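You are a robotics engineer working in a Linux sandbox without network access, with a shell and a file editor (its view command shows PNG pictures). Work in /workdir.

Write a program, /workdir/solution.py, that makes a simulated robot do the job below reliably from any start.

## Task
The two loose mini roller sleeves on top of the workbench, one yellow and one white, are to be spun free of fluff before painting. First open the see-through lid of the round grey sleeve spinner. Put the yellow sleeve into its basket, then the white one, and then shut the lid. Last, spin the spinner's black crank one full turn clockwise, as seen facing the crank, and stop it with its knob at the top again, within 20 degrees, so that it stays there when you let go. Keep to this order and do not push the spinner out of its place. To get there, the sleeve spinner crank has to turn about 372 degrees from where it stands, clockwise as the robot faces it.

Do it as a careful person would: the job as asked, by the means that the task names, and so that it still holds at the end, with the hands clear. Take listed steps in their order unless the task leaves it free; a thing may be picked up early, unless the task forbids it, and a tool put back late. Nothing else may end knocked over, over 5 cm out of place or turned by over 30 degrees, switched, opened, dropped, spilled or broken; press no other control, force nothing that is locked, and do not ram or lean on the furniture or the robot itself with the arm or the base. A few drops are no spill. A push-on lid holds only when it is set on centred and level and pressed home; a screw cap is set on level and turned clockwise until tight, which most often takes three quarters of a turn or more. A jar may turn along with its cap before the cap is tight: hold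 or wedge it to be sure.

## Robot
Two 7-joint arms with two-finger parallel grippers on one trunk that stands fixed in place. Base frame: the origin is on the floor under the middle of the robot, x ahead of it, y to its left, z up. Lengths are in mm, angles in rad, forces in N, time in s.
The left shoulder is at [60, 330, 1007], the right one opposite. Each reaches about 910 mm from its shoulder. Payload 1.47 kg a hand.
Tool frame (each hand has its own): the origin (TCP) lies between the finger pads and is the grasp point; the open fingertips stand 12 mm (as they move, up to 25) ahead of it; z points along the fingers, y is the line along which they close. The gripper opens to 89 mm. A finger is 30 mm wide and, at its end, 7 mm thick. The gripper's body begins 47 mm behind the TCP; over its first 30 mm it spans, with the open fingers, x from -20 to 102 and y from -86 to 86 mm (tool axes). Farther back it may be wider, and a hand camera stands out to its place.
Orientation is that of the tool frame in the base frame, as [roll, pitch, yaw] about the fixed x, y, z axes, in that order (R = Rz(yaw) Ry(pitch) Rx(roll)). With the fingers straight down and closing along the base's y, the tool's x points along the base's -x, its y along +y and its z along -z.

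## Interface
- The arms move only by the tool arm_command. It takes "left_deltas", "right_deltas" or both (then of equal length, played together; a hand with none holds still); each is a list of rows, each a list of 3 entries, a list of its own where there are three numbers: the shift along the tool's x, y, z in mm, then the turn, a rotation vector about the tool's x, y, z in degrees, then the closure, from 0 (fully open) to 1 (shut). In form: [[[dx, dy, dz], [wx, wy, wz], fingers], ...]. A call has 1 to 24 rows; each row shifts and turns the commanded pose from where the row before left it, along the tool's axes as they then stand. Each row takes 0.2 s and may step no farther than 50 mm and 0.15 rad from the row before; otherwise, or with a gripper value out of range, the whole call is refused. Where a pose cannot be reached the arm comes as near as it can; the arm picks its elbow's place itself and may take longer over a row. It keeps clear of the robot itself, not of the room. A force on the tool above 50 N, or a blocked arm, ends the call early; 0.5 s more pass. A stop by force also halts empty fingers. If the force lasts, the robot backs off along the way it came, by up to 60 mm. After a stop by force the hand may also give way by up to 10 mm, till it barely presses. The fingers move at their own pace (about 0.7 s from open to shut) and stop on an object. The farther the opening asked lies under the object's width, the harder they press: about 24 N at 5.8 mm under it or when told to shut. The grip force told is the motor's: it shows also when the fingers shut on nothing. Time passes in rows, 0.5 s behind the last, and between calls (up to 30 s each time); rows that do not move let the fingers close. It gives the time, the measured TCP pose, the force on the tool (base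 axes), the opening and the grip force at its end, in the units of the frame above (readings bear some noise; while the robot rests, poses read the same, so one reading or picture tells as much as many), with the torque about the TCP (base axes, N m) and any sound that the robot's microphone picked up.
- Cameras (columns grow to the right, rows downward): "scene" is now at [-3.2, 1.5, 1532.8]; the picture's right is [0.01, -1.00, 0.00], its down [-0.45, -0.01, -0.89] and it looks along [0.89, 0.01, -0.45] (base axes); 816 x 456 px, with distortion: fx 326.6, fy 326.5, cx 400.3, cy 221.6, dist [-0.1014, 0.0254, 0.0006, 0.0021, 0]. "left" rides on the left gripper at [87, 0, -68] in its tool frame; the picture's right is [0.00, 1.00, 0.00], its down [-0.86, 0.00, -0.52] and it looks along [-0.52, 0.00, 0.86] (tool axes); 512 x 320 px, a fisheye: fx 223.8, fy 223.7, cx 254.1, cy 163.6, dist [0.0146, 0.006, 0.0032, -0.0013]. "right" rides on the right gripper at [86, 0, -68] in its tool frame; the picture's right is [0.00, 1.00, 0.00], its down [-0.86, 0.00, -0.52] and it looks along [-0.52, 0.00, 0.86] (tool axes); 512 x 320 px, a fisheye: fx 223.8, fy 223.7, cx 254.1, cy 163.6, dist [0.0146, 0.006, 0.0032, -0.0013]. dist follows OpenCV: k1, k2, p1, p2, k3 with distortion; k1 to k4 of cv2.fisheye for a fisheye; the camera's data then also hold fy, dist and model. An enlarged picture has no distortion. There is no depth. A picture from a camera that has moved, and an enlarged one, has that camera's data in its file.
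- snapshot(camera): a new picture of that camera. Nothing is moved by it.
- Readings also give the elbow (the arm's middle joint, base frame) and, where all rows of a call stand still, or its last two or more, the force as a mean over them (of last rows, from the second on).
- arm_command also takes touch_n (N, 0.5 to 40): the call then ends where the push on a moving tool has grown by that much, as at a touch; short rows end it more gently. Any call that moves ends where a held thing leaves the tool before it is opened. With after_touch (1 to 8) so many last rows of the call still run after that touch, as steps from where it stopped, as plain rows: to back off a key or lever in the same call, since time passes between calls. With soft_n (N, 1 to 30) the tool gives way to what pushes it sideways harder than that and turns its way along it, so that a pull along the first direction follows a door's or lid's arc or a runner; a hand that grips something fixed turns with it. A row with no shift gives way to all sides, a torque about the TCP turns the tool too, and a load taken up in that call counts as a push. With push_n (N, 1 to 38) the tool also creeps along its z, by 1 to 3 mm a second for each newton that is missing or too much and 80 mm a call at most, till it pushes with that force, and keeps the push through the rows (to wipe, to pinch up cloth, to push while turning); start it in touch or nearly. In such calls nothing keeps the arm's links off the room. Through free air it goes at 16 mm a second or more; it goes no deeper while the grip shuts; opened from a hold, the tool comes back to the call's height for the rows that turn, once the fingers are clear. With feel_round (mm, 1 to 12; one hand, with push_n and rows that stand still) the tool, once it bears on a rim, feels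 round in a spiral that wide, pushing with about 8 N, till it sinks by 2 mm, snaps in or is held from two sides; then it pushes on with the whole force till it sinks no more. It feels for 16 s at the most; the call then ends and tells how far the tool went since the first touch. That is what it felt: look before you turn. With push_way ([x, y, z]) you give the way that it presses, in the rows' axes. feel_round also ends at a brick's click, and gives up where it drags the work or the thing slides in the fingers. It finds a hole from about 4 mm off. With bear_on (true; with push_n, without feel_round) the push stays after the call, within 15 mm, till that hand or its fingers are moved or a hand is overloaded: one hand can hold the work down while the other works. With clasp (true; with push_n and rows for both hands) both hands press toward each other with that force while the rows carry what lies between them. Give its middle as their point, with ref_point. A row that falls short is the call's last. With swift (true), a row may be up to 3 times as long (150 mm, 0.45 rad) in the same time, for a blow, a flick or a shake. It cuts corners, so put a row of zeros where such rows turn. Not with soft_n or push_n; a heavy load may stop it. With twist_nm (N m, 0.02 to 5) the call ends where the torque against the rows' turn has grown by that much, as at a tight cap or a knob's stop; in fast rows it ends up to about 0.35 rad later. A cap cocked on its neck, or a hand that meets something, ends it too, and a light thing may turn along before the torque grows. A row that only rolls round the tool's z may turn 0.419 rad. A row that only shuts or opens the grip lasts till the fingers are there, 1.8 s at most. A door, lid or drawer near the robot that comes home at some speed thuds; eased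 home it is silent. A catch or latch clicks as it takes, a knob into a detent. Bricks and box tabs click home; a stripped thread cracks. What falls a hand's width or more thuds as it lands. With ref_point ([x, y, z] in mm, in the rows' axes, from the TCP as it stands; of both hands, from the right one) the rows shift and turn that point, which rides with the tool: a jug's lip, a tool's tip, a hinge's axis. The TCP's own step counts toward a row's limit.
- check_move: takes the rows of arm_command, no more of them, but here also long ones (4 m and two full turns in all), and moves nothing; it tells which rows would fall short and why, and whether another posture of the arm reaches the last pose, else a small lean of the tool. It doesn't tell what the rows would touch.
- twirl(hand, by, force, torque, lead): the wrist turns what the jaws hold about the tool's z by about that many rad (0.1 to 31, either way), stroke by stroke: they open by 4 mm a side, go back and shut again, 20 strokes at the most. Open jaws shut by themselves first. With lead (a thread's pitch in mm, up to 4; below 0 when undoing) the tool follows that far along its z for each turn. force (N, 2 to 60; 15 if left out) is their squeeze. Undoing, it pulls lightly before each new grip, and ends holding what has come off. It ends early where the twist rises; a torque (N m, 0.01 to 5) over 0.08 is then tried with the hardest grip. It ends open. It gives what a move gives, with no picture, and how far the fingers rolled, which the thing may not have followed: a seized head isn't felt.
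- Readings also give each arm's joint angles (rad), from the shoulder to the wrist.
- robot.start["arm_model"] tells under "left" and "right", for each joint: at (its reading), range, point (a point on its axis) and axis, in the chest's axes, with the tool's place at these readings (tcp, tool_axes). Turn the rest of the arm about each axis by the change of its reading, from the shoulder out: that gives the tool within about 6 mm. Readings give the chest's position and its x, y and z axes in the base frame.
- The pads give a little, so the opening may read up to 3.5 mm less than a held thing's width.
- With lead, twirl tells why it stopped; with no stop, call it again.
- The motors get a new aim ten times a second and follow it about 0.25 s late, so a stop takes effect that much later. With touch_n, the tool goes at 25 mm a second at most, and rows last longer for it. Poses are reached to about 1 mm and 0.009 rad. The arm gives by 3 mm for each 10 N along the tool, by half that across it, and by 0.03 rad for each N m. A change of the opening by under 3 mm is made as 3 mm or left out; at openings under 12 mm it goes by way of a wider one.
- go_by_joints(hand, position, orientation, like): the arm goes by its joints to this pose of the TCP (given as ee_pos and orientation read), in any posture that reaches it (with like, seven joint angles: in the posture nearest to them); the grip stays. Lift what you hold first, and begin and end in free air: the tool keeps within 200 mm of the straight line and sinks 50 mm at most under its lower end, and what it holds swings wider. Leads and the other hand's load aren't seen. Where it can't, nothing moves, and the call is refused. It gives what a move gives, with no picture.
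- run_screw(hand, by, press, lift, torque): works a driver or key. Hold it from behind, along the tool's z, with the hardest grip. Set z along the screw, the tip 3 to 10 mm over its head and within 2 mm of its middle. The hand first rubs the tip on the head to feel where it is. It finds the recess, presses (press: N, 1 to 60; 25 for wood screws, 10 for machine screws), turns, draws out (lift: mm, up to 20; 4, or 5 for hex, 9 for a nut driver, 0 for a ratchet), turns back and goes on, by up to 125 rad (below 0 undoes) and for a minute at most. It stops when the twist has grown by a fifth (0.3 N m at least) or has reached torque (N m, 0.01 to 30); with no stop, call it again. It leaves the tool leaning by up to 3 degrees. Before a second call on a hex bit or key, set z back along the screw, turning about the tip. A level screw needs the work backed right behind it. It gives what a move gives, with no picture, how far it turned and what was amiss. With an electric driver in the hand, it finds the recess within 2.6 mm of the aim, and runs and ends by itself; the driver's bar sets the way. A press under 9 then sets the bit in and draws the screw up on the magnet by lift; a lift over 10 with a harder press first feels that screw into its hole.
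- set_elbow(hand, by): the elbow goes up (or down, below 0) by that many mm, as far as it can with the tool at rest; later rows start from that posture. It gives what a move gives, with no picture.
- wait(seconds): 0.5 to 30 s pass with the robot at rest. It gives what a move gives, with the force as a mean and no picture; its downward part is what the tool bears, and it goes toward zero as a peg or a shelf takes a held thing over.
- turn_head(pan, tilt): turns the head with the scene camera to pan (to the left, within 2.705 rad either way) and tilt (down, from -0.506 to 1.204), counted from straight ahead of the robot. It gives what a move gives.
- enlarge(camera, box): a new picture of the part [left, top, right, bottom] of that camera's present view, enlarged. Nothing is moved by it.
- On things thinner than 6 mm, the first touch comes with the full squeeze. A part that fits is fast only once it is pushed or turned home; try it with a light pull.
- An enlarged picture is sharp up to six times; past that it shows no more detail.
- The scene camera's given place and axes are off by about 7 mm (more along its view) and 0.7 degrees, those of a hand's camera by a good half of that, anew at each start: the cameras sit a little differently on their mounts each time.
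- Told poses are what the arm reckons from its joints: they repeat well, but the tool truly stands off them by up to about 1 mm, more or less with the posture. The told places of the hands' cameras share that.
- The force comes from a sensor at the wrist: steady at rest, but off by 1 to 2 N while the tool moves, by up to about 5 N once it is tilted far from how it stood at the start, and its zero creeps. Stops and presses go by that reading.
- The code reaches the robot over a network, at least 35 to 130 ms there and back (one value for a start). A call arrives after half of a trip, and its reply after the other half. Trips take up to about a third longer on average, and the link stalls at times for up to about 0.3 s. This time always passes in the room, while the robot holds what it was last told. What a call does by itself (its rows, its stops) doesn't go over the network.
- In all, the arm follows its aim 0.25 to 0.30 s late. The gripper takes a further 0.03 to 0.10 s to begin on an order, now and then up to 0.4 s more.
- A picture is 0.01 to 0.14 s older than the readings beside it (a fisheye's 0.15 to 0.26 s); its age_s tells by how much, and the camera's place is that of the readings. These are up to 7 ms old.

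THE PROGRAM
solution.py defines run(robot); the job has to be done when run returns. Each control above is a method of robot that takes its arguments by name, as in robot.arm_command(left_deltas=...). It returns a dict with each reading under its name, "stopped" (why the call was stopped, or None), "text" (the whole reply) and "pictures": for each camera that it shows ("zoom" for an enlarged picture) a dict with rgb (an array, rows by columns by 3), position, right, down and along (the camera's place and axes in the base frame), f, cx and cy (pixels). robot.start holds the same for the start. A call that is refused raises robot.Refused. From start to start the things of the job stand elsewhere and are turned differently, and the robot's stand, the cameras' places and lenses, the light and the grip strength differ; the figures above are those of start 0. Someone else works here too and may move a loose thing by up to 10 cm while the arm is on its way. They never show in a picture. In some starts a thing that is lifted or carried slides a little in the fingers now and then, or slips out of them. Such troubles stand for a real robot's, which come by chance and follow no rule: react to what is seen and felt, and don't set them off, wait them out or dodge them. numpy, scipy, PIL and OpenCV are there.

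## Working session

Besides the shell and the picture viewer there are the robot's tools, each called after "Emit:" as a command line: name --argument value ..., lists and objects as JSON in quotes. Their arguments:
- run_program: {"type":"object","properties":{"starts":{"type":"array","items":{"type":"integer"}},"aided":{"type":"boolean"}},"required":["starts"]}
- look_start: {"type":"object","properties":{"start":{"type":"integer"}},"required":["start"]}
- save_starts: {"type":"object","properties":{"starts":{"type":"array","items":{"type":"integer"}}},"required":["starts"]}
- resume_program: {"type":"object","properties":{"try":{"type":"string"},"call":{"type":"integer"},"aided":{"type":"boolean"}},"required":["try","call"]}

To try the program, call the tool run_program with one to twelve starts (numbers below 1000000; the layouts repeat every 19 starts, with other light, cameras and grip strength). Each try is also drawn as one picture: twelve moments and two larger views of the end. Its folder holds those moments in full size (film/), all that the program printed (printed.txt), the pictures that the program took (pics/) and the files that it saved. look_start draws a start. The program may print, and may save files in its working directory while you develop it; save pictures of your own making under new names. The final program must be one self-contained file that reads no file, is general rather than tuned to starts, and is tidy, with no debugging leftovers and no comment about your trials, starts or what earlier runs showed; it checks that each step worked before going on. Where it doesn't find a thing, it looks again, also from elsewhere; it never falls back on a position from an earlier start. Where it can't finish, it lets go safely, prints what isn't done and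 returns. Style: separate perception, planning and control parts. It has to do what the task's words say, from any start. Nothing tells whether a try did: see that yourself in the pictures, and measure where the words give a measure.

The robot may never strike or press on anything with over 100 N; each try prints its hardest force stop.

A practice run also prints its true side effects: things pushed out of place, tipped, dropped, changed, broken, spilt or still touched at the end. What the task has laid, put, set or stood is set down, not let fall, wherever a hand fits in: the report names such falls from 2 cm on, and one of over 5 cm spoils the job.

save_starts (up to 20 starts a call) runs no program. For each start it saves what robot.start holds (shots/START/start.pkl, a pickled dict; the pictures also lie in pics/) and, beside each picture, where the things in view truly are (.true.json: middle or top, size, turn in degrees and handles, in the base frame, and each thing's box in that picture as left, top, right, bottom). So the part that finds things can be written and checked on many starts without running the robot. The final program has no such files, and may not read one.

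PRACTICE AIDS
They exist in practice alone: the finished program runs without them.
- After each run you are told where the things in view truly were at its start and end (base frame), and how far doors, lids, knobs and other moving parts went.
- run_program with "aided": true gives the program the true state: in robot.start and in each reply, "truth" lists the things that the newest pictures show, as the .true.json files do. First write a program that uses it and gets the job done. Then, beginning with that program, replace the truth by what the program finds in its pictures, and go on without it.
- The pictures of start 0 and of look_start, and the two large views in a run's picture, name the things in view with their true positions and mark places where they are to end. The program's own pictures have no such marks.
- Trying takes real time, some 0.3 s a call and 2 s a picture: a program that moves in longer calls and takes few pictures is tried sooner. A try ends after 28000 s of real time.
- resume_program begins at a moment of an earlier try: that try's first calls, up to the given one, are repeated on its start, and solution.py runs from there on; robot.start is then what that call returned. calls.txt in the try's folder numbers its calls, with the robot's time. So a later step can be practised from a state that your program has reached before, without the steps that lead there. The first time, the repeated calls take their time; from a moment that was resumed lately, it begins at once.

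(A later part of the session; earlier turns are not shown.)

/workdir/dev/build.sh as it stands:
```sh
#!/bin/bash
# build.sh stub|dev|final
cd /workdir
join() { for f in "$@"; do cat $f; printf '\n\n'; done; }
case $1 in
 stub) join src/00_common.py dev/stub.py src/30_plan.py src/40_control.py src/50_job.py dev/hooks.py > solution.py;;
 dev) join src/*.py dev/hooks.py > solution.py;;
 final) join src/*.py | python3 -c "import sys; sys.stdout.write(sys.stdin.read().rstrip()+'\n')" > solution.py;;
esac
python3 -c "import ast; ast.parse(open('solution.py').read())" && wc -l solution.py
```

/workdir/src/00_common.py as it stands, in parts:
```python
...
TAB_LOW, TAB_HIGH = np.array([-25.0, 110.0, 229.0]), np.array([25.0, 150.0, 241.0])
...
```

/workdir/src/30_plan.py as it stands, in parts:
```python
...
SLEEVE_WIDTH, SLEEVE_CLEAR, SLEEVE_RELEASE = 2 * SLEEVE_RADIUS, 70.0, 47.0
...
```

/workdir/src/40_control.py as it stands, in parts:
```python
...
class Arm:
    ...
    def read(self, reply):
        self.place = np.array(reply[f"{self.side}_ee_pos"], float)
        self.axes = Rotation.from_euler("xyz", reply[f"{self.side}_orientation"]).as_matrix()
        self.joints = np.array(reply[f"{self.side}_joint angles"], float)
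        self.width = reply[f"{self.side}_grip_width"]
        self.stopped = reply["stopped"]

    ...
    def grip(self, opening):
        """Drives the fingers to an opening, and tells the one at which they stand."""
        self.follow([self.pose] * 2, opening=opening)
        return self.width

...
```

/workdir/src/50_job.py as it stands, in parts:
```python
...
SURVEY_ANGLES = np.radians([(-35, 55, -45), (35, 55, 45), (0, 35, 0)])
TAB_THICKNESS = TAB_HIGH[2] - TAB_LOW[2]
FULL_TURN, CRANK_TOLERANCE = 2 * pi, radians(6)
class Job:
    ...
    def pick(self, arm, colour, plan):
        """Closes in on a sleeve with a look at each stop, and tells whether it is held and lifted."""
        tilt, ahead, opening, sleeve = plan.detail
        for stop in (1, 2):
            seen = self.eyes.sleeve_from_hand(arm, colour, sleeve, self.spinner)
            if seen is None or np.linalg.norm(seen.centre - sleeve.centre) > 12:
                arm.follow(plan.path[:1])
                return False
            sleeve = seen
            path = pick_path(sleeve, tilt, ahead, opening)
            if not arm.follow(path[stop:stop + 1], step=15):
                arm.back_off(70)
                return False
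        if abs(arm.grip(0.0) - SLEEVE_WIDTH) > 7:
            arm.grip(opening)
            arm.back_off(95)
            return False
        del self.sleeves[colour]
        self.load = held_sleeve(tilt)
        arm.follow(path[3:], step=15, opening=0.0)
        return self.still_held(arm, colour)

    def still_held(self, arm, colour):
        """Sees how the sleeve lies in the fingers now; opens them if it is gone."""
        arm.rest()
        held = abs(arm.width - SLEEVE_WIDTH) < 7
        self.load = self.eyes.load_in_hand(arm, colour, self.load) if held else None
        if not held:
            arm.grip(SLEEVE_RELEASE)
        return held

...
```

```bash
cd /workdir && head -90 runs/011_start0/printed.txt | cut -c1-260
```

```text
1 t=1.8 cpu=0 go_by_joints go_to_posture<travel<move<park<survey l p=[247.3, 519.5, 1230.0] F=[-0.1, 0.2, 0.2] w=88.8 q=[ 0.72 -0.89 -0.57  1.7  -0.54  2.18 -2.34] dq=0.01
2 t=3.6 cpu=0 go_by_joints go_to_posture<travel<move<park<survey l p=[59.0, 596.4, 1229.8] F=[0.1, 0.5, 0.2] w=88.8 q=[-0.04 -0.9  -0.56  1.7  -0.55  2.19 -2.33] dq=0.01
3 t=5.3 cpu=0 go_by_joints go_to_posture<travel<move<park<survey r p=[248.1, -518.6, 1229.3] F=[0.4, 0.3, -0.3] w=88.8 q=[ 0.28 -0.71 -0.5   1.73 -0.36  2.03 -2.63] dq=0.01
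4 t=7.1 cpu=0 go_by_joints go_to_posture<travel<move<park<survey r p=[59.8, -596.5, 1228.8] F=[0.2, -0.3, -0.3] w=88.8 q=[-0.53 -0.69 -0.49  1.73 -0.34  2.02 -2.65] dq=0.02
5 t=8.1 cpu=0 wait find_spinner<survey<_run_code
6 t=None cpu=0 snapshot view<find_spinner<survey lid-0.0 sl[632, 286, 930]t0 sl[665, 363, 930]t0 crank168.0
7 t=None cpu=0 enlarge find_spinner<survey<_run_code lid-0.0 sl[632, 286, 930]t0 sl[665, 363, 930]t0 crank168.0
8 t=None cpu=0 snapshot view<find_spinner<survey lid-0.0 sl[632, 286, 930]t0 sl[665, 363, 930]t0 crank168.0
9 t=None cpu=0 enlarge view<find_spinner<survey lid-0.0 sl[632, 286, 930]t0 sl[665, 363, 930]t0 crank168.0
PLAN left 0.31 None [ 0.07 -0.46  0.63  2.14 -0.54  0.51  1.44] 
10 t=11.5 cpu=1 go_by_joints go_to_posture<travel<move<go_to_start<gts<survey l p=[442.2, 365.0, 1109.1] F=[0.1, 0.1, 0.7] w=88.8 q=[ 0.21 -0.41 -0.07  2.08 -0.38  1.41 -1.02] dq=0.01
11 t=15.1 cpu=1 go_by_joints go_to_posture<travel<move<go_to_start<gts<survey l p=[466.2, -12.4, 1217.0] F=[-0.4, -0.5, -1.0] w=88.8 q=[ 0.05 -0.46  0.64  2.13 -0.53  0.52  1.44] dq=0.01
12 t=15.9 cpu=1 arm_command follow<go_to_start<gts<survey l p=[466.0, -12.0, 1217.2] F=[-0.3, -0.2, -0.9] w=88.8 q=[ 0.06 -0.46  0.64  2.14 -0.53  0.52  1.44]
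13 t=None cpu=1 snapshot view<hand_view<survey lid-0.0 sl[632, 286, 930]t0 sl[665, 363, 930]t0 crank168.0 sp[640, -95, 994]y-180.0
14 t=None cpu=1 enlarge view<hand_view<survey lid-0.0 sl[632, 286, 930]t0 sl[665, 363, 930]t0 crank168.0 sp[640, -95, 994]y-180.0
PLAN left 0.2 None [ 0.83  0.5   0.63  1.1  -1.35  1.59  1.04] 
15 t=17.8 cpu=1 go_by_joints go_to_posture<travel<move<go_to_start<gts<survey l p=[462.6, -118.2, 1236.4] F=[-0.9, -0.5, -0.7] w=88.8 q=[ 0.4   0.02  0.69  1.62 -0.93  1.06  1.23] dq=0.05
16 t=19.2 cpu=1 go_by_joints go_to_posture<travel<move<go_to_start<gts<survey l p=[465.8, -188.1, 1216.9] F=[-0.6, -0.8, -0.6] w=88.8 q=[ 0.86  0.5   0.59  1.1  -1.33  1.58  1.03] dq=0.04
17 t=20.0 cpu=1 arm_command follow<go_to_start<gts<survey l p=[466.2, -188.1, 1217.0] F=[-0.5, -0.5, -0.4] w=88.8 q=[ 0.86  0.5   0.59  1.1  -1.33  1.58  1.04]
18 t=None cpu=1 snapshot view<hand_view<survey lid-0.0 sl[632, 286, 930]t0 sl[665, 363, 930]t0 crank168.0 sp[640, -95, 994]y-180.0
19 t=None cpu=1 enlarge view<hand_view<survey lid-0.0 sl[632, 286, 930]t0 sl[665, 363, 930]t0 crank168.0 sp[640, -95, 994]y-180.0
PLAN left 0.65 None [ 0.59  0.47  1.01  1.43 -1.6   1.8   1.78] 
20 t=22.0 cpu=1 go_by_joints go_to_posture<travel<move<go_to_start<gts<survey l p=[426.6, -157.2, 1192.5] F=[-1.1, -0.9, -0.5] w=88.8 q=[ 0.63  0.45  0.95  1.43 -1.57  1.78  1.78] dq=0.06
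21 t=22.8 cpu=1 arm_command follow<go_to_start<gts<survey l p=[426.5, -157.2, 1191.8] F=[-1.0, -0.9, -0.5] w=88.8 q=[ 0.63  0.45  0.95  1.43 -1.57  1.78  1.78]
22 t=None cpu=1 snapshot view<hand_view<survey lid-0.0 sl[632, 286, 930]t0 sl[665, 363, 930]t0 crank168.0 sp[640, -95, 994]y-180.0
23 t=None cpu=1 enlarge view<hand_view<survey lid-0.0 sl[632, 286, 930]t0 sl[665, 363, 930]t0 crank168.0 sp[640, -95, 994]y-180.0
PLAN right 0.29 None [-0.05 -0.4   0.83  1.98 -0.72  0.91  0.83] 
24 t=26.2 cpu=1 go_by_joints go_to_posture<travel<move<park<go_to_start<gts l p=[416.3, 437.5, 1330.9] F=[-0.6, 0.0, 0.7] w=88.8 q=[ 0.23 -0.18  0.13  1.6  -1.16  2.05 -0.21] dq=0.02
25 t=29.4 cpu=1 go_by_joints go_to_posture<travel<move<park<go_to_start<gts l p=[58.8, 596.5, 1229.8] F=[0.1, 0.4, 0.3] w=88.8 q=[-0.04 -0.9  -0.57  1.69 -0.55  2.19 -2.33] dq=0.01
26 t=32.3 cpu=1 go_by_joints go_to_posture<travel<move<go_to_start<gts<survey r p=[397.0, -478.0, 1284.4] F=[-0.7, -0.5, -0.3] w=88.8 q=[-0.29 -0.55  0.17  1.85 -0.53  1.47 -0.91] dq=0.00
27 t=35.0 cpu=1 go_by_joints go_to_posture<travel<move<go_to_start<gts<survey r p=[465.6, -11.4, 1216.8] F=[-1.0, -0.3, 0.2] w=88.8 q=[-0.04 -0.4   0.83  1.98 -0.72  0.92  0.83] dq=0.00
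28 t=35.9 cpu=1 arm_command follow<go_to_start<gts<survey r p=[465.9, -12.5, 1217.8] F=[-0.8, -0.6, 0.3] w=88.8 q=[-0.04 -0.4   0.82  1.98 -0.72  0.91  0.83]
29 t=None cpu=1 snapshot view<hand_view<survey lid-0.0 sl[632, 286, 930]t0 sl[665, 363, 930]t0 crank168.0 sp[640, -95, 994]y-180.0
30 t=None cpu=1 enlarge view<hand_view<survey lid-0.0 sl[632, 286, 930]t0 sl[665, 363, 930]t0 crank168.0 sp[640, -95, 994]y-180.0
PLAN right 0.12 None [ 0.26 -0.79  0.08  2.51 -0.26  0.39  0.85] 
31 t=37.8 cpu=1 go_by_joints go_to_posture<travel<move<go_to_start<gts<survey r p=[466.0, -188.4, 1216.5] F=[-0.6, -0.5, 0.7] w=88.8 q=[ 0.24 -0.79  0.1   2.51 -0.22  0.38  0.82] dq=0.04
32 t=38.6 cpu=1 arm_command follow<go_to_start<gts<survey r p=[465.7, -187.3, 1217.6] F=[-0.6, -0.4, 0.3] w=88.8 q=[ 0.24 -0.79  0.11  2.51 -0.22  0.39  0.82]
33 t=None cpu=1 snapshot view<hand_view<survey lid-0.0 sl[632, 286, 930]t0 sl[665, 363, 930]t0 crank168.0 sp[640, -95, 994]y-180.0
34 t=None cpu=1 enlarge view<hand_view<survey lid-0.0 sl[632, 286, 930]t0 sl[665, 363, 930]t0 crank168.0 sp[640, -95, 994]y-180.0
PLAN right 0.45 None [-0.02 -0.95  0.6   2.59 -0.46  0.33  1.  ] 
35 t=40.3 cpu=2 go_by_joints go_to_posture<travel<move<go_to_start<gts<survey r p=[418.5, -99.3, 1191.5] F=[-0.7, -0.1, 0.3] w=88.8 q=[-0.03 -0.96  0.6   2.59 -0.45  0.33  1.01] dq=0.01
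36 t=41.1 cpu=2 arm_command follow<go_to_start<gts<survey r p=[419.8, -100.8, 1192.5] F=[-0.6, -0.4, 0.2] w=88.8 q=[-0.02 -0.95  0.6   2.59 -0.45  0.33  1.  ]
37 t=None cpu=2 snapshot view<hand_view<survey lid-0.0 sl[632, 286, 930]t0 sl[665, 363, 930]t0 crank168.0 sp[640, -95, 994]y-180.0
38 t=None cpu=2 enlarge view<hand_view<survey lid-0.0 sl[632, 286, 930]t0 sl[665, 363, 930]t0 crank168.0 sp[640, -95, 994]y-180.0
39 t=43.4 cpu=2 go_by_joints go_to_posture<travel<move<park<overlook<swing_lid r p=[553.5, -175.9, 1258.1] F=[-0.7, 0.0, 0.3] w=88.8 q=[-0.26 -0.55  0.51  2.21 -0.23  0.35 -0.04] dq=0.02
40 t=45.6 cpu=2 go_by_joints go_to_posture<travel<move<park<overlook<swing_lid r p=[399.6, -529.4, 1277.4] F=[-0.7, 0.0, -0.1] w=88.8 q=[-0.36 -0.62 -0.01  1.96 -0.31  1.2  -1.33] dq=0.03
41 t=47.9 cpu=2 go_by_joints go_to_posture<travel<move<park<overlook<swing_lid r p=[60.0, -596.7, 1229.0] F=[0.3, -0.2, -0.6] w=88.8 q=[-0.53 -0.7  -0.49  1.74 -0.35  2.02 -2.64] dq=0.01
42 t=49.0 cpu=2 wait track_from_head<overlook<swing_lid
43 t=None cpu=2 snapshot view<track_from_head<overlook<swing_lid lid-0.0 sl[632, 286, 930]t0 sl[665, 363, 930]t0 crank168.0
44 t=None cpu=2 enlarge view<track_from_head<overlook<swing_lid lid-0.0 sl[632, 286, 930]t0 sl[665, 363, 930]t0 crank168.0
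PLAN right 0.47 [8. 8.] [ 1.45  0.2  -0.49  1.98 -1.77  1.13  0.65] [ 1.16 -0.48 -0.8   1.83 -1.37  0.44  1.17]
45 t=52.0 cpu=3 go_by_joints go_to_posture<travel<move<go_to_start<gts<carry_lid r p=[288.0, -637.6, 1253.1] F=[-0.3, -0.5, -1.1] w=88.8 q=[ 0.13 -0.46 -0.43  1.74 -0.84  1.81 -1.7 ] dq=0.02
46 t=54.6 cpu=3 go_by_joints go_to_posture<travel<move<go_to_start<gts<carry_lid r p=[538.2, -402.4, 1310.0] F=[-1.0, -0.4, -0.7] w=88.8 q=[ 0.71 -0.22 -0.3   1.76 -1.3   1.57 -0.77] dq=0.05
47 t=56.5 cpu=3 go_by_joints go_to_posture<travel<move<go_to_start<gts<carry_lid r p=[486.5, 71.5, 1325.4] F=[-0.7, -0.6, -0.2] w=88.8 q=[ 1.21  0.02 -0.07  1.76 -1.8   1.37  0.17] dq=0.19
48 t=58.6 cpu=3 go_by_joints go_to_posture<travel<move<go_to_start<gts<carry_lid r p=[547.1, 56.8, 1116.0] F=[-0.7, -0.7, 0.3] w=88.8 q=[ 1.41  0.19 -0.45  1.98 -1.78  1.14  0.65] dq=0.05
49 t=60.0 cpu=3 arm_command follow<go_to_start<gts<carry_lid<swing_lid r p=[547.3, 57.0, 1114.8] F=[-0.9, -0.8, 0.4] w=45.6 q=[ 1.41  0.19 -0.45  1.98 -1.78  1.14  0.65]
50 t=None cpu=3 snapshot view<track_from_hand<spinner_as_planned<carry_lid<swing_lid lid-0.0 sl[632, 286, 930]t0 sl[665, 363, 930]t0 crank168.0 sp[640, -95, 994]y-180.0
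51 t=None cpu=3 check_move can_follow<carry_lid<swing_lid every row is in reach
52 t=64.0 cpu=3 arm_command follow<carry_lid<swing_lid r p=[622.2, 45.7, 1115.2] F=[-1.1, -0.8, 0.5] w=45.6 q=[ 1.26  0.33 -0.49  1.82 -1.82  0.97  0.67]
53 t=65.4 cpu=3 arm_command follow<grip<carry_lid<swing_lid r p=[622.1, 45.7, 1115.1] F=[-1.2, -0.9, 0.6] w=19.7 q=[ 1.26  0.33 -0.49  1.82 -1.82  0.97  0.67]
54 t=70.8 cpu=3 arm_command follow<carry_lid<swing_lid r p=[622.2, -84.7, 1349.3] F=[-1.0, 0.0, -0.7] w=19.9 q=[ 1.11 -0.13 -0.51  1.71 -1.47  0.68  0.89]
55 t=74.6 cpu=3 arm_command follow<carry_lid<swing_lid r p=[622.9, -264.3, 1389.0] F=[-0.8, 0.7, 0.5] w=19.9 q=[ 1.09 -0.44 -0.77  1.83 -1.3   0.4   1.13]
56 t=75.8 cpu=3 arm_command follow<grip<carry_lid<swing_lid r p=[622.9, -264.3, 1389.0] F=[-0.6, -0.3, 0.4] w=46.1 q=[ 1.09 -0.44 -0.77  1.83 -1.3   0.4   1.13]
57 t=77.0 cpu=3 arm_command follow<back_off<carry_lid<swing_lid r p=[548.4, -265.6, 1399.5] F=[-0.5, -0.3, 0.2] w=46.1 q=[ 0.99 -0.67 -0.54  1.99 -1.34  0.57  1.13]
58 t=79.0 cpu=3 go_by_joints go_to_posture<travel<move<park<overlook<swing_lid r p=[484.2, -533.4, 1394.9] F=[-0.9, -0.2, -0.2] w=46.1 q=[ 0.48 -0.61 -0.43  1.81 -1.08  1.04  0.18] dq=0.01
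59 t=80.9 cpu=3 go_by_joints go_to_posture<travel<move<park<overlook<swing_lid r p=[303.2, -656.9, 1361.6] F=[-0.5, -0.4, -0.6] w=46.1 q=[-0.06 -0.54 -0.31  1.65 -0.81  1.49 -0.77] dq=0.02
60 t=83.8 cpu=3 go_by_joints go_to_posture<travel<move<park<overlook<swing_lid r p=[59.4, -596.5, 1229.6] F=[0.4, -0.3, -0.4] w=46.1 q=[-0.54 -0.69 -0.49  1.73 -0.34  2.02 -2.66] dq=0.02
61 t=84.9 cpu=3 wait track_from_head<overlook<swing_lid
62 t=None cpu=3 snapshot view<track_from_head<overlook<swing_lid lid96.4 sl[632, 286, 930]t0 sl[665, 363, 930]t0 crank168.0
63 t=None cpu=3 enlarge view<track_from_head<overlook<swing_lid lid96.4 sl[632, 286, 930]t0 sl[665, 363, 930]t0 crank168.0
64 t=86.1 cpu=3 wait track_from_head<overlook<put_in
65 t=None cpu=3 snapshot view<track_from_head<overlook<put_in lid96.4 sl[632, 286, 930]t0 sl[665, 363, 930]t0 crank168.0
66 t=None cpu=3 enlarge view<track_from_head<overlook<put_in lid96.4 sl[632, 286, 930]t0 sl[665, 363, 930]t0 crank168.0
PLAN left 1.1 (30, array([0.98, 0.18, 0.  ]), 70.0) [ 0.35 -0.2  -0.19  2.19 -0.33  0.67  0.55] [ 0.33  0.04 -0.23  2.18 -0.32  0.43  0.54]
67 t=93.7 cpu=8 go_by_joints go_to_posture<travel<move<go_to_start<gts<put_in l p=[248.2, 602.4, 1171.9] F=[0.2, 0.3, 0.3] w=88.8 q=[ 0.02 -0.56 -0.49  1.89 -0.53  1.82 -1.48] dq=0.01
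68 t=95.8 cpu=8 go_by_joints go_to_posture<travel<move<go_to_start<gts<put_in l p=[467.5, 486.5, 1120.9] F=[-0.2, 0.3, 0.6] w=88.8 q=[ 0.16 -0.37 -0.32  2.04 -0.42  1.25 -0.47] dq=0.03
69 t=97.7 cpu=9 go_by_joints go_to_posture<travel<move<go_to_start<gts<put_in l p=[579.8, 275.6, 1053.0] F=[-0.1, 0.3, 0.1] w=88.8 q=[ 0.32 -0.2  -0.15  2.19 -0.32  0.67  0.54] dq=0.03
70 t=99.1 cpu=9 arm_command follow<go_to_start<gts<put_in l p=[579.1, 277.0, 1053.4] F=[-0.5, 0.3, 0.2] w=70.1 q=[ 0.32 -0.2  -0.16  2.19 -0.32  0.67  0.54]
71 t=None cpu=9 snapshot view<sleeve_from_hand<pick<put_in lid96.4 sl[632, 286, 930]t0 sl[665, 363, 930]t0 crank168.0 sp[640, -95, 994]y-180.0
72 t=None cpu=9 enlarge view<sleeve_from_hand<pick<put_in lid96.4 sl[632, 286, 930]t0 sl[665, 363, 930]t0 crank168.0 sp[640, -95, 994]y-180.0
73 t=100.7 cpu=9 arm_command follow<pick<put_in l p=[604.4, 281.1, 1009.4] F=[0.2, 0.0, -0.1] w=70.1 q=[ 0.3  -0.07 -0.17  2.19 -0.32  0.55  0.55]
74 t=None cpu=9 snapshot view<sleeve_from_hand<pick<put_in lid96.4 sl[632, 286, 930]t0 sl[665, 363, 930]t0 crank168.0 sp[640, -95, 994]y-180.0
75 t=None cpu=9 enlarge view<sleeve_from_hand<pick<put_in lid96.4 sl[632, 286, 930]t0 sl[665, 363, 930]t0 crank168.0 sp[640, -95, 994]y-180.0
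76 t=102.1 cpu=9 arm_command follow<pick<put_in l p=[626.0, 284.5, 970.9] F=[-0.3, 0.0, -0.6] w=70.1 q=[ 0.28  0.04 -0.18  2.18 -0.32  0.44  0.55]
77 t=103.5 cpu=9 arm_command follow<grip<pick<put_in l p=[625.7, 284.7, 971.3] F=[-0.6, 0.4, 2.0] w=21.1 q=[ 0.28  0.04 -0.18  2.18 -0.33  0.44  0.55]
78 t=105.1 cpu=9 arm_command follow<grip<pick<put_in l p=[625.2, 284.6, 971.2] F=[-0.2, 0.0, 0.0] w=69.6 q=[ 0.28  0.04 -0.18  2.18 -0.33  0.44  0.55]
79 t=106.5 cpu=9 arm_command follow<back_off<pick<put_in l p=[578.7, 275.4, 1052.8] F=[-0.1, 0.5, -0.3] w=69.6 q=[ 0.3  -0.2  -0.14  2.19 -0.32  0.68  0.55]
80 t=108.6 cpu=9 go_by_joints go_to_posture<travel<move<park<overlook<put_in l p=[496.1, 477.5, 1155.0] F=[0.2, -0.1, 0.3] w=69.6 q=[ 0.13 -0.38 -0.27  2.01 -0.44  1.14 -0.39] dq=0.01
81 t=110.6 cpu=9 go_by_joints go_to_posture<travel<move<park<overlook<put_in l p=[300.2, 615.3, 1233.4] F=[-0.2, 0.6, 0.3] w=69.6 q=[-0.07 -0.55 -0.37  1.82 -0.54  1.61 -1.33] dq=0.01
82 t=112.6 cpu=9 go_by_joints go_to_posture<travel<move<park<overlook<put_in l p=[58.8, 596.7, 1230.1] F=[0.5, 0.6, 0.4] w=69.6 q=[-0.04 -0.91 -0.56  1.7  -0.55  2.19 -2.33] dq=0.01
```

```bash
cd /workdir && python3 - <<'EOF'
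s=open('src/50_job.py').read()
s=s.replace("if abs(arm.grip(0.0) - SLEEVE_WIDTH) > 7:","if arm.grip(0.0) < SQUEEZED_SLEEVE:")
s=s.replace("held = abs(arm.width - SLEEVE_WIDTH) < 7","held = arm.width > SQUEEZED_SLEEVE")
s=s.replace("TAB_THICKNESS = TAB_HIGH[2] - TAB_LOW[2]","SQUEEZED_SLEEVE = 10.0")
open('src/50_job.py','w').write(s)
EOF
dev/build.sh stub
```

```text
1155 solution.py
```

Emit:
run_program --starts '[0,13,18,2]' --aided true

```text
start 0: the program ran to its end; ended at 300 s after 209 calls; force stops 0; side effects: none; picture: runs/012_start0/film.png
truly, at the start (base frame, mm): sleeve spinner lid middle [640.0, -89.0, 1112.0], turned to -0.0 degrees (shut 0.0, open 100.0); new mini sleeve middle [632.0, 286.0, 930.0], turned 51.0 degrees; new mini sleeve middle [665.0, 363.0, 930.0], turned 146.0 degrees; sleeve spinner crank middle [481.0, -72.0, 993.0], turned to 168.0 degrees (shut 0.0, open 360.0); sleeve spinner basket middle [640.0, -100.0, 1014.0], turned to 1008.0 degrees (shut 0.0, open 360.0)
truly, at the end (base frame, mm): sleeve spinner lid middle [640.0, -89.0, 1112.0], turned to -0.0 degrees (shut 0.0, open 100.0); new mini sleeve middle [672.0, -96.0, 1027.0], turned 49.0 degrees; new mini sleeve middle [622.0, -97.0, 1027.0], turned 135.0 degrees; sleeve spinner crank middle [481.0, -77.0, 993.0], turned to 535.3 degrees (shut 0.0, open 360.0)
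truly, parts that move: sleeve spinner lid turns from 0 (shut) to 100 (open) degrees: -0 at the start, -0 to 96.3 on the way, -0 at the end; sleeve spinner crank turns from 0 (shut) to 360 (open) degrees: 168 at the start, 167.9 to 535.3 on the way, 535.3 at the end; sleeve spinner basket turns from 0 (shut) to 360 (open) degrees: 1008 at the start, 1007.3 to 3212.1 on the way, 3212.1 at the end; batten frame left screw turns from 0 (shut) to 1440 (open) degrees: -0 at the start, -0 to -0 on the way, -0 at the end; sleeve spinner basket turns from 0 (shut) to 360 (open) degrees: 1008 at the start, 1007.3 to 1008 on the way, 1007.3 at the end; batten frame left screw shank slides from 0 (shut) to 12 (open) mm: 0 at the start, 0 to 0 on the way, 0 at the end; batten frame right screw turns from 0 (shut) to 1440 (open) degrees: -0 at the start, -0 to -0 on the way, -0 at the end; batten frame right screw shank slides from 0 (shut) to 12 (open) mm: 0 at the start, 0 to 0 on the way, 0 at the end
lanned<stroke<turn_crank lid-0.0 sl[668, -85, 1027]t0 sl[622, -103, 1027]t0 crank358.8 sp[640, -95, 994]y-180.0
194 t=None cpu=17 check_move can_follow<stroke<turn_crank every row is in reach
195 t=277.2 cpu=17 arm_command follow<stroke<turn_crank l p=[449.0, -84.4, 909.5] F=[-0.6, -0.6, 0.0] w=63.6 q=[ 0.29  0.87  1.19  1.86 -1.74  1.88  2.34]
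196 t=278.5 cpu=17 arm_command follow<grip<stroke<turn_crank l p=[448.9, -84.5, 909.7] F=[-0.6, -0.8, -0.1] w=41.5 q=[ 0.29  0.87  1.19  1.86 -1.74  1.88  2.34]
197 t=284.6 cpu=17 arm_command follow<stroke<turn_crank l p=[447.6, -52.4, 1004.9] F=[-0.7, -0.6, -0.2] w=45.1 q=[ 0.09  0.65  1.36  1.92 -1.59  1.85  0.21]
198 t=285.9 cpu=17 arm_command follow<stroke<turn_crank l p=[448.6, -67.6, 1013.1] F=[-0.6, -0.9, -0.1] w=45.1 q=[ 0.16  0.65  1.32  1.86 -1.6   1.86 -0.12]
199 t=288.3 cpu=17 arm_command follow<stroke<turn_crank l p=[447.6, -85.3, 1014.9] F=[-0.9, -0.8, -0.2] w=45.1 q=[ 0.23  0.69  1.29  1.79 -1.62  1.88 -0.45]
200 t=289.4 cpu=17 wait rest<stroke<turn_crank
201 t=290.6 cpu=17 arm_command follow<grip<stroke<turn_crank l p=[447.5, -85.5, 1015.2] F=[-1.0, -0.6, -0.4] w=67.9 q=[ 0.23  0.69  1.29  1.79 -1.62  1.88 -0.45]
202 t=292.0 cpu=17 arm_command follow<back_off<stroke<turn_crank l p=[378.1, -116.3, 1051.9] F=[-0.9, -0.9, 0.0] w=67.9 q=[ 0.42  0.68  1.31  1.68 -1.55  2.04 -0.45]
203 t=None cpu=17 snapshot view<track_from_hand<spinner_as_planned<stroke<turn_crank lid-0.0 sl[672, -96, 1027]t0 sl[622, -97, 1027]t0 crank535.3 sp[640, -95, 994]y180.0
204 t=294.7 cpu=17 go_by_joints go_to_posture<travel<move<park<overlook<turn_crank l p=[433.7, 295.2, 1314.5] F=[-0.6, -0.8, 0.4] w=67.9 q=[ 0.23 -0.16  0.47  1.66 -1.17  2.04 -1.25] dq=0.00
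205 t=296.1 cpu=17 go_by_joints go_to_posture<travel<move<park<overlook<turn_crank l p=[257.0, 518.0, 1317.3] F=[-0.1, 0.0, 1.0] w=67.9 q=[ 0.08 -0.53 -0.04  1.68 -0.85  2.11 -1.8 ] dq=0.01
206 t=298.3 cpu=17 go_by_joints go_to_posture<travel<move<park<overlook<turn_crank l p=[60.1, 596.2, 1230.4] F=[0.2, 0.3, 0.3] w=67.9 q=[-0.04 -0.9  -0.56  1.69 -0.54  2.19 -2.33] dq=0.01
207 t=299.4 cpu=17 wait track_from_head<overlook<turn_crank
208 t=None cpu=17 snapshot view<track_from_head<overlook<turn_crank lid-0.0 sl[672, -96, 1027]t0 sl[622, -97, 1027]t0 crank535.3
209 t=None cpu=17 enlarge view<track_from_head<overlook<turn_crank lid-0.0 sl[672, -96, 1027]t0 sl[622, -97, 1027]t0 crank535.3
Done: both sleeves are in the spinner, its lid is shut and its crank has gone round once.

start 13: the program ran to its end; ended at 146 s after 104 calls; force stops 0; side effects: none; picture: runs/012_start13/film.png
truly, at the start (base frame, mm): sleeve spinner lid middle [354.0, -551.0, 1112.0], turned to -0.0 degrees (shut 0.0, open 100.0); new mini sleeve middle [657.0, -402.0, 930.0], turned 135.0 degrees; sleeve spinner basket top [346.0, -559.0, 977.0], turned 63.0 degrees; new mini sleeve middle [385.0, -281.0, 930.0], turned -93.0 degrees; sleeve spinner crank middle [254.0, -427.0, 993.0], turned to 168.0 degrees (shut 0.0, open 360.0); sleeve spinner basket middle [346.0, -559.0, 1014.0], turned to 1008.0 degrees (shut 0.0, open 360.0); sleeve spinner middle [350.0, -555.0, 994.0], turned 135.0 degrees
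truly, at the end (base frame, mm): sleeve spinner lid middle [246.0, -659.0, 1256.0], turned to 95.8 degrees (shut 0.0, open 100.0); new mini sleeve middle [369.0, -573.0, 1027.0], turned 111.0 degrees; sleeve spinner basket top [346.0, -559.0, 977.0], turned 63.0 degrees; new mini sleeve middle [385.0, -281.0, 930.0], turned -93.0 degrees; sleeve spinner crank middle [254.0, -427.0, 993.0], turned to 168.0 degrees (shut 0.0, open 360.0); sleeve spinner basket middle [346.0, -559.0, 1014.0], turned to 1007.8 degrees (shut 0.0, open 360.0); sleeve spinner middle [350.0, -555.0, 994.0], turned 135.0 degrees
truly, parts that move: sleeve spinner lid turns from 0 (shut) to 100 (open) degrees: -0 at the start, -0 to 95.8 on the way, 95.8 at the end; sleeve spinner crank turns from 0 (shut) to 360 (open) degrees: 168 at the start, 168 to 168 on the way, 168 at the end; sleeve spinner basket turns from 0 (shut) to 360 (open) degrees: 1008 at the start, 1007.8 to 1008 on the way, 1007.8 at the end; heat gun switch slides from 0 (shut) to 14 (open) mm: 0 at the start, 0 to 0 on the way, 0 at the end; batten frame left screw turns from 0 (shut) to 1440 (open) degrees: -0 at the start, -0 to -0 on the way, -0 at the end; batten frame right screw turns from 0 (shut) to 1440 (open) degrees: -0 at the start, -0 to -0 on the way, -0 at the end; batten frame right screw shank slides from 0 (shut) to 12 (open) mm: 0 at the start, 0 to 0 on the way, 0 at the end; cordless driver direction switch slides from 0 (shut) to 14 (open) mm: 0 at the start, 0 to 0 on the way, 0 at the end
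0.95  1.59 -0.85] dq=0.01
91 t=129.0 cpu=8 arm_command follow<go_to_start<gts<set_down<put_in r p=[359.2, -566.9, 1232.7] F=[-1.3, -1.2, -0.8] w=20.4 q=[-1.99 -0.98  0.52  2.04  0.95  1.59 -0.85]
92 t=130.1 cpu=8 wait rest<still_held<set_down<put_in
93 t=None cpu=8 snapshot view<load_in_hand<still_held<set_down<put_in lid95.8 sl[367, -571, 1192]t0 sl[385, -281, 930]t0 crank168.0 sp[350, -555, 994]y135.0
94 t=None cpu=8 enlarge view<load_in_hand<still_held<set_down<put_in lid95.8 sl[367, -571, 1192]t0 sl[385, -281, 930]t0 crank168.0 sp[350, -555, 994]y135.0
LOAD expected [-16.39   0.    36.94] true [-16.18  -0.47  38.36] tilt 0 expected 0
95 t=None cpu=8 snapshot view<track_from_hand<spinner_as_planned<set_down<put_in lid95.8 sl[367, -571, 1192]t0 sl[385, -281, 930]t0 crank168.0 sp[350, -555, 994]y135.0
96 t=136.7 cpu=8 arm_command follow<set_down<put_in r p=[361.2, -569.4, 1095.2] F=[-1.7, -1.0, -0.5] w=20.4 q=[-1.9  -1.17  0.67  2.46  1.12  1.37 -0.99]
97 t=137.7 cpu=8 wait rest<still_held<set_down<put_in
98 t=None cpu=8 snapshot view<load_in_hand<still_held<set_down<put_in lid95.8 sl[369, -573, 1055]t0 sl[385, -281, 930]t0 crank168.0 sp[350, -555, 994]y135.0
99 t=None cpu=8 enlarge view<load_in_hand<still_held<set_down<put_in lid95.8 sl[369, -573, 1055]t0 sl[385, -281, 930]t0 crank168.0 sp[350, -555, 994]y135.0
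LOAD expected [-16.39   0.    36.94] true [-16.17  -0.82  38.  ] tilt 0 expected 0
100 t=141.9 cpu=8 arm_command follow<set_down<put_in r p=[361.2, -569.0, 1067.5] F=[-1.2, -1.1, 0.2] w=20.4 q=[-1.88 -1.19  0.71  2.54  1.16  1.32 -1.01] STOPPED stopped in row 17 (right hand): the force on the tool changed by as much as was asked; the commanded pose now lies on the row's line, as far along as the tool got
101 t=143.1 cpu=8 arm_command follow<grip<set_down<put_in r p=[361.2, -568.9, 1067.5] F=[-1.1, -1.2, -0.7] w=47.2 q=[-1.88 -1.19  0.71  2.54  1.16  1.32 -1.01]
102 t=145.7 cpu=8 arm_command follow<set_down<put_in r p=[301.7, -534.8, 1166.0] F=[-1.3, -1.2, -0.7] w=47.2 q=[-1.86 -1.19  0.39  2.37  0.91  1.57 -0.96]
103 t=None cpu=8 snapshot view<hand_view<set_down<put_in lid95.8 sl[369, -573, 1027]t0 sl[385, -281, 930]t0 crank168.0 sp[350, -555, 994]y135.0
104 t=None cpu=8 enlarge view<hand_view<set_down<put_in lid95.8 sl[369, -573, 1027]t0 sl[385, -281, 930]t0 crank168.0 sp[350, -555, 994]y135.0
Not done: putting the yellow sleeve in, putting the white sleeve in, shutting the lid, turning the crank. Reason: no free way was found for the right arm.

start 18: the program ran to its end; ended at 301 s after 209 calls; force stops 0; side effects: none; picture: runs/012_start18/film.png
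truly, at the start (base frame, mm): sleeve spinner lid middle [586.0, 390.0, 1112.0], turned to -0.0 degrees (shut 0.0, open 100.0); new mini sleeve middle [320.0, 643.0, 930.0], turned -100.0 degrees; new mini sleeve middle [213.0, 514.0, 930.0], turned -130.0 degrees; sleeve spinner crank middle [462.0, 289.0, 993.0], turned to 168.0 degrees (shut 0.0, open 360.0); sleeve spinner basket middle [594.0, 382.0, 1014.0], turned to 1008.0 degrees (shut 0.0, open 360.0); sleeve spinner middle [590.0, 385.0, 994.0], turned -135.0 degrees
truly, at the end (base frame, mm): sleeve spinner lid middle [586.0, 390.0, 1112.0], turned to -0.0 degrees (shut 0.0, open 100.0); new mini sleeve middle [607.0, 405.0, 1027.0], turned -93.0 degrees; new mini sleeve middle [581.0, 358.0, 1027.0], turned -121.0 degrees; sleeve spinner crank middle [466.0, 286.0, 993.0], turned to 536.4 degrees (shut 0.0, open 360.0)
truly, parts that move: sleeve spinner lid turns from 0 (shut) to 100 (open) degrees: -0 at the start, -0 to 96.1 on the way, -0 at the end; sleeve spinner crank turns from 0 (shut) to 360 (open) degrees: 168 at the start, 167.9 to 536.4 on the way, 536.4 at the end; sleeve spinner basket turns from 0 (shut) to 360 (open) degrees: 1008 at the start, 1007.7 to 3218.2 on the way, 3218.2 at the end; sleeve spinner basket turns from 0 (shut) to 360 (open) degrees: 1008 at the start, 1007.4 to 2141.4 on the way, 2141.4 at the end; batten frame left screw turns from 0 (shut) to 1440 (open) degrees: -0 at the start, -0 to -0 on the way, -0 at the end; batten frame left screw shank slides from 0 (shut) to 12 (open) mm: 0 at the start, 0 to 0 on the way, 0 at the end; batten frame right screw turns from 0 (shut) to 1440 (open) degrees: -0 at the start, -0 to -0 on the way, -0 at the end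; batten frame right screw shank slides from 0 (shut) to 12 (open) mm: 0 at the start, 0 to 0 on the way, 0 at the end
u=14 go_by_joints go_to_posture<travel<move<go_to_start<gts<stroke l p=[406.8, 193.6, 947.4] F=[0.7, 1.0, 1.2] w=46.4 q=[ 0.63 -0.02  0.31  2.4  -1.    1.48  2.44] dq=0.21
194 t=276.5 cpu=14 arm_command follow<go_to_start<gts<stroke<turn_crank l p=[405.6, 193.7, 947.6] F=[0.7, 0.8, 1.0] w=56.2 q=[ 0.63 -0.03  0.31  2.4  -0.99  1.47  2.43]
195 t=None cpu=14 snapshot view<track_from_hand<spinner_as_planned<stroke<turn_crank lid-0.0 sl[605, 406, 1027]t0 sl[583, 357, 1027]t0 crank356.9 sp[590, 385, 994]y-135.0
196 t=None cpu=14 check_move can_follow<stroke<turn_crank every row is in reach
197 t=281.1 cpu=14 arm_command follow<stroke<turn_crank l p=[447.7, 258.0, 909.7] F=[0.5, 0.9, 1.0] w=56.2 q=[ 0.52  0.    0.2   2.5  -1.18  1.29  2.47]
198 t=282.3 cpu=14 arm_command follow<grip<stroke<turn_crank l p=[447.8, 257.9, 909.6] F=[0.6, 0.6, 1.0] w=34.6 q=[ 0.52  0.01  0.2   2.5  -1.18  1.29  2.48]
199 t=288.5 cpu=14 arm_command follow<stroke<turn_crank l p=[422.2, 281.3, 1005.3] F=[1.0, 1.0, 1.3] w=43.3 q=[ 0.61 -0.33  0.12  2.56 -1.09  1.39  0.24]
200 t=289.9 cpu=14 arm_command follow<stroke<turn_crank l p=[432.9, 269.1, 1012.8] F=[0.6, 0.8, 0.9] w=43.3 q=[ 0.62 -0.29  0.12  2.5  -1.09  1.41 -0.09]
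201 t=292.4 cpu=14 arm_command follow<stroke<turn_crank l p=[445.2, 257.4, 1014.3] F=[0.5, 1.0, 1.1] w=39.9 q=[ 0.63 -0.23  0.11  2.44 -1.09  1.42 -0.41]
202 t=293.5 cpu=14 wait rest<stroke<turn_crank
203 t=294.7 cpu=14 arm_command follow<grip<stroke<turn_crank l p=[445.0, 257.6, 1014.1] F=[0.6, 0.9, 1.2] w=63.1 q=[ 0.63 -0.23  0.11  2.44 -1.09  1.42 -0.41]
204 t=296.2 cpu=14 arm_command follow<back_off<stroke<turn_crank l p=[402.8, 194.1, 1051.7] F=[0.6, 1.3, 0.8] w=63.1 q=[ 0.72 -0.21  0.24  2.3  -0.95  1.62 -0.43]
205 t=None cpu=14 snapshot view<track_from_hand<spinner_as_planned<stroke<turn_crank lid-0.0 sl[607, 405, 1027]t0 sl[581, 358, 1027]t0 crank536.4 sp[590, 385, 994]y-135.0
206 t=299.4 cpu=14 go_by_joints go_to_posture<travel<move<park<overlook<turn_crank l p=[60.0, 597.0, 1229.6] F=[0.1, 0.0, 0.1] w=63.1 q=[ 0.   -0.92 -0.57  1.69 -0.56  2.21 -2.3 ] dq=0.01
207 t=300.5 cpu=14 wait track_from_head<overlook<turn_crank
208 t=None cpu=14 snapshot view<track_from_head<overlook<turn_crank lid-0.0 sl[607, 405, 1027]t0 sl[581, 358, 1027]t0 crank536.4
209 t=None cpu=14 enlarge view<track_from_head<overlook<turn_crank lid-0.0 sl[607, 405, 1027]t0 sl[581, 358, 1027]t0 crank536.4
Done: both sleeves are in the spinner, its lid is shut and its crank has gone round once.

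start 2: the program ran to its end; ended at 338 s after 243 calls; force stops 0; side effects: none; picture: runs/012_start2/film.png
truly, at the start (base frame, mm): sleeve spinner lid middle [690.0, -139.0, 1112.0], turned to -0.0 degrees (shut 0.0, open 100.0); new mini sleeve middle [619.0, 325.0, 930.0], turned 135.0 degrees; new mini sleeve middle [821.0, 180.0, 930.0], turned 32.0 degrees; sleeve spinner crank middle [531.0, -122.0, 993.0], turned to 168.0 degrees (shut 0.0, open 360.0)
truly, at the end (base frame, mm): sleeve spinner lid middle [690.0, -139.0, 1112.0], turned to -0.0 degrees (shut 0.0, open 100.0); new mini sleeve middle [691.0, -118.0, 1027.0], turned 163.0 degrees; new mini sleeve middle [678.0, -175.0, 1027.0], turned 52.0 degrees; sleeve spinner crank middle [531.0, -129.0, 993.0], turned to 538.4 degrees (shut 0.0, open 360.0)
truly, parts that move: sleeve spinner lid turns from 0 (shut) to 100 (open) degrees: -0 at the start, -0 to 95.8 on the way, -0 at the end; sleeve spinner crank turns from 0 (shut) to 360 (open) degrees: 168 at the start, 167.7 to 538.4 on the way, 538.4 at the end; sleeve spinner basket turns from 0 (shut) to 360 (open) degrees: 1008 at the start, 1006.5 to 3230.4 on the way, 3230.4 at the end; sleeve spinner basket turns from 0 (shut) to 360 (open) degrees: 1008 at the start, 1006.7 to 1008 on the way, 1006.7 at the end; batten frame left screw turns from 0 (shut) to 1440 (open) degrees: -0 at the start, -0 to -0 on the way, -0 at the end; batten frame right screw turns from 0 (shut) to 1440 (open) degrees: -0 at the start, -0 to -0 on the way, -0 at the end; batten frame left screw shank slides from 0 (shut) to 12 (open) mm: 0 at the start, 0 to 0 on the way, 0 at the end; batten frame right screw shank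 slides from 0 (shut) to 12 (open) mm: 0 at the start, 0 to 0 on the way, 0 at the end
<gts<stroke<turn_crank l p=[423.2, -133.1, 947.0] F=[-0.4, 0.4, 0.0] w=49.9 q=[ 0.74  0.31  0.5   2.05 -1.55  1.12  2.21]
228 t=None cpu=20 snapshot view<track_from_hand<spinner_as_planned<stroke<turn_crank lid-0.0 sl[696, -119, 1027]t0 sl[674, -173, 1027]t0 crank356.9 sp[690, -145, 994]y-180.0
229 t=None cpu=20 check_move can_follow<stroke<turn_crank every row is in reach
230 t=317.9 cpu=20 arm_command follow<stroke<turn_crank l p=[499.0, -132.5, 910.0] F=[-0.5, 0.0, 0.3] w=49.9 q=[ 0.68  0.47  0.42  1.93 -1.7   1.03  2.23]
231 t=319.1 cpu=20 arm_command follow<grip<stroke<turn_crank l p=[499.0, -132.6, 910.3] F=[-0.4, 0.1, 0.3] w=28.1 q=[ 0.68  0.47  0.42  1.92 -1.69  1.03  2.22]
232 t=325.2 cpu=20 arm_command follow<stroke<turn_crank l p=[496.1, -97.5, 1005.6] F=[-0.3, 0.2, -0.1] w=40.3 q=[ 0.63  0.2   0.41  2.02 -1.54  0.93  0.07]
233 t=326.5 cpu=20 arm_command follow<stroke<turn_crank l p=[495.5, -113.2, 1012.2] F=[-0.1, 0.2, 0.1] w=37.9 q=[ 0.65  0.23  0.42  1.97 -1.53  0.96 -0.27]
234 t=328.9 cpu=20 arm_command follow<stroke<turn_crank l p=[497.3, -129.1, 1014.9] F=[-0.4, 0.1, 0.1] w=34.8 q=[ 0.66  0.28  0.43  1.91 -1.51  0.99 -0.62]
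235 t=329.9 cpu=20 wait rest<stroke<turn_crank
236 t=331.4 cpu=20 arm_command follow<grip<stroke<turn_crank l p=[497.3, -128.9, 1014.7] F=[-0.3, 0.1, 0.2] w=56.9 q=[ 0.66  0.27  0.43  1.91 -1.51  0.99 -0.62]
237 t=332.8 cpu=20 arm_command follow<back_off<stroke<turn_crank l p=[420.9, -129.4, 1051.6] F=[0.2, -0.2, -0.5] w=56.9 q=[ 0.72  0.12  0.5   2.   -1.36  1.09 -0.66]
238 t=None cpu=20 snapshot view<track_from_hand<spinner_as_planned<stroke<turn_crank lid-0.0 sl[691, -118, 1027]t0 sl[678, -175, 1027]t0 crank538.4 sp[690, -145, 994]y180.0
239 t=335.3 cpu=20 go_by_joints go_to_posture<travel<move<park<overlook<turn_crank l p=[453.3, 423.5, 1273.1] F=[-0.4, -0.2, -0.2] w=56.9 q=[ 0.34 -0.38 -0.03  1.84 -0.95  1.64 -1.5 ] dq=0.01
240 t=337.2 cpu=20 go_by_joints go_to_posture<travel<move<park<overlook<turn_crank l p=[60.1, 595.0, 1229.3] F=[-0.1, -0.3, -0.1] w=56.9 q=[-0.04 -0.9  -0.56  1.7  -0.54  2.19 -2.32] dq=0.01
241 t=338.2 cpu=20 wait track_from_head<overlook<turn_crank
242 t=None cpu=20 snapshot view<track_from_head<overlook<turn_crank lid-0.0 sl[691, -118, 1027]t0 sl[678, -175, 1027]t0 crank538.4
243 t=None cpu=20 enlarge view<track_from_head<overlook<turn_crank lid-0.0 sl[691, -118, 1027]t0 sl[678, -175, 1027]t0 crank538.4
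Done: both sleeves are in the spinner, its lid is shut and its crank has gone round once.
```

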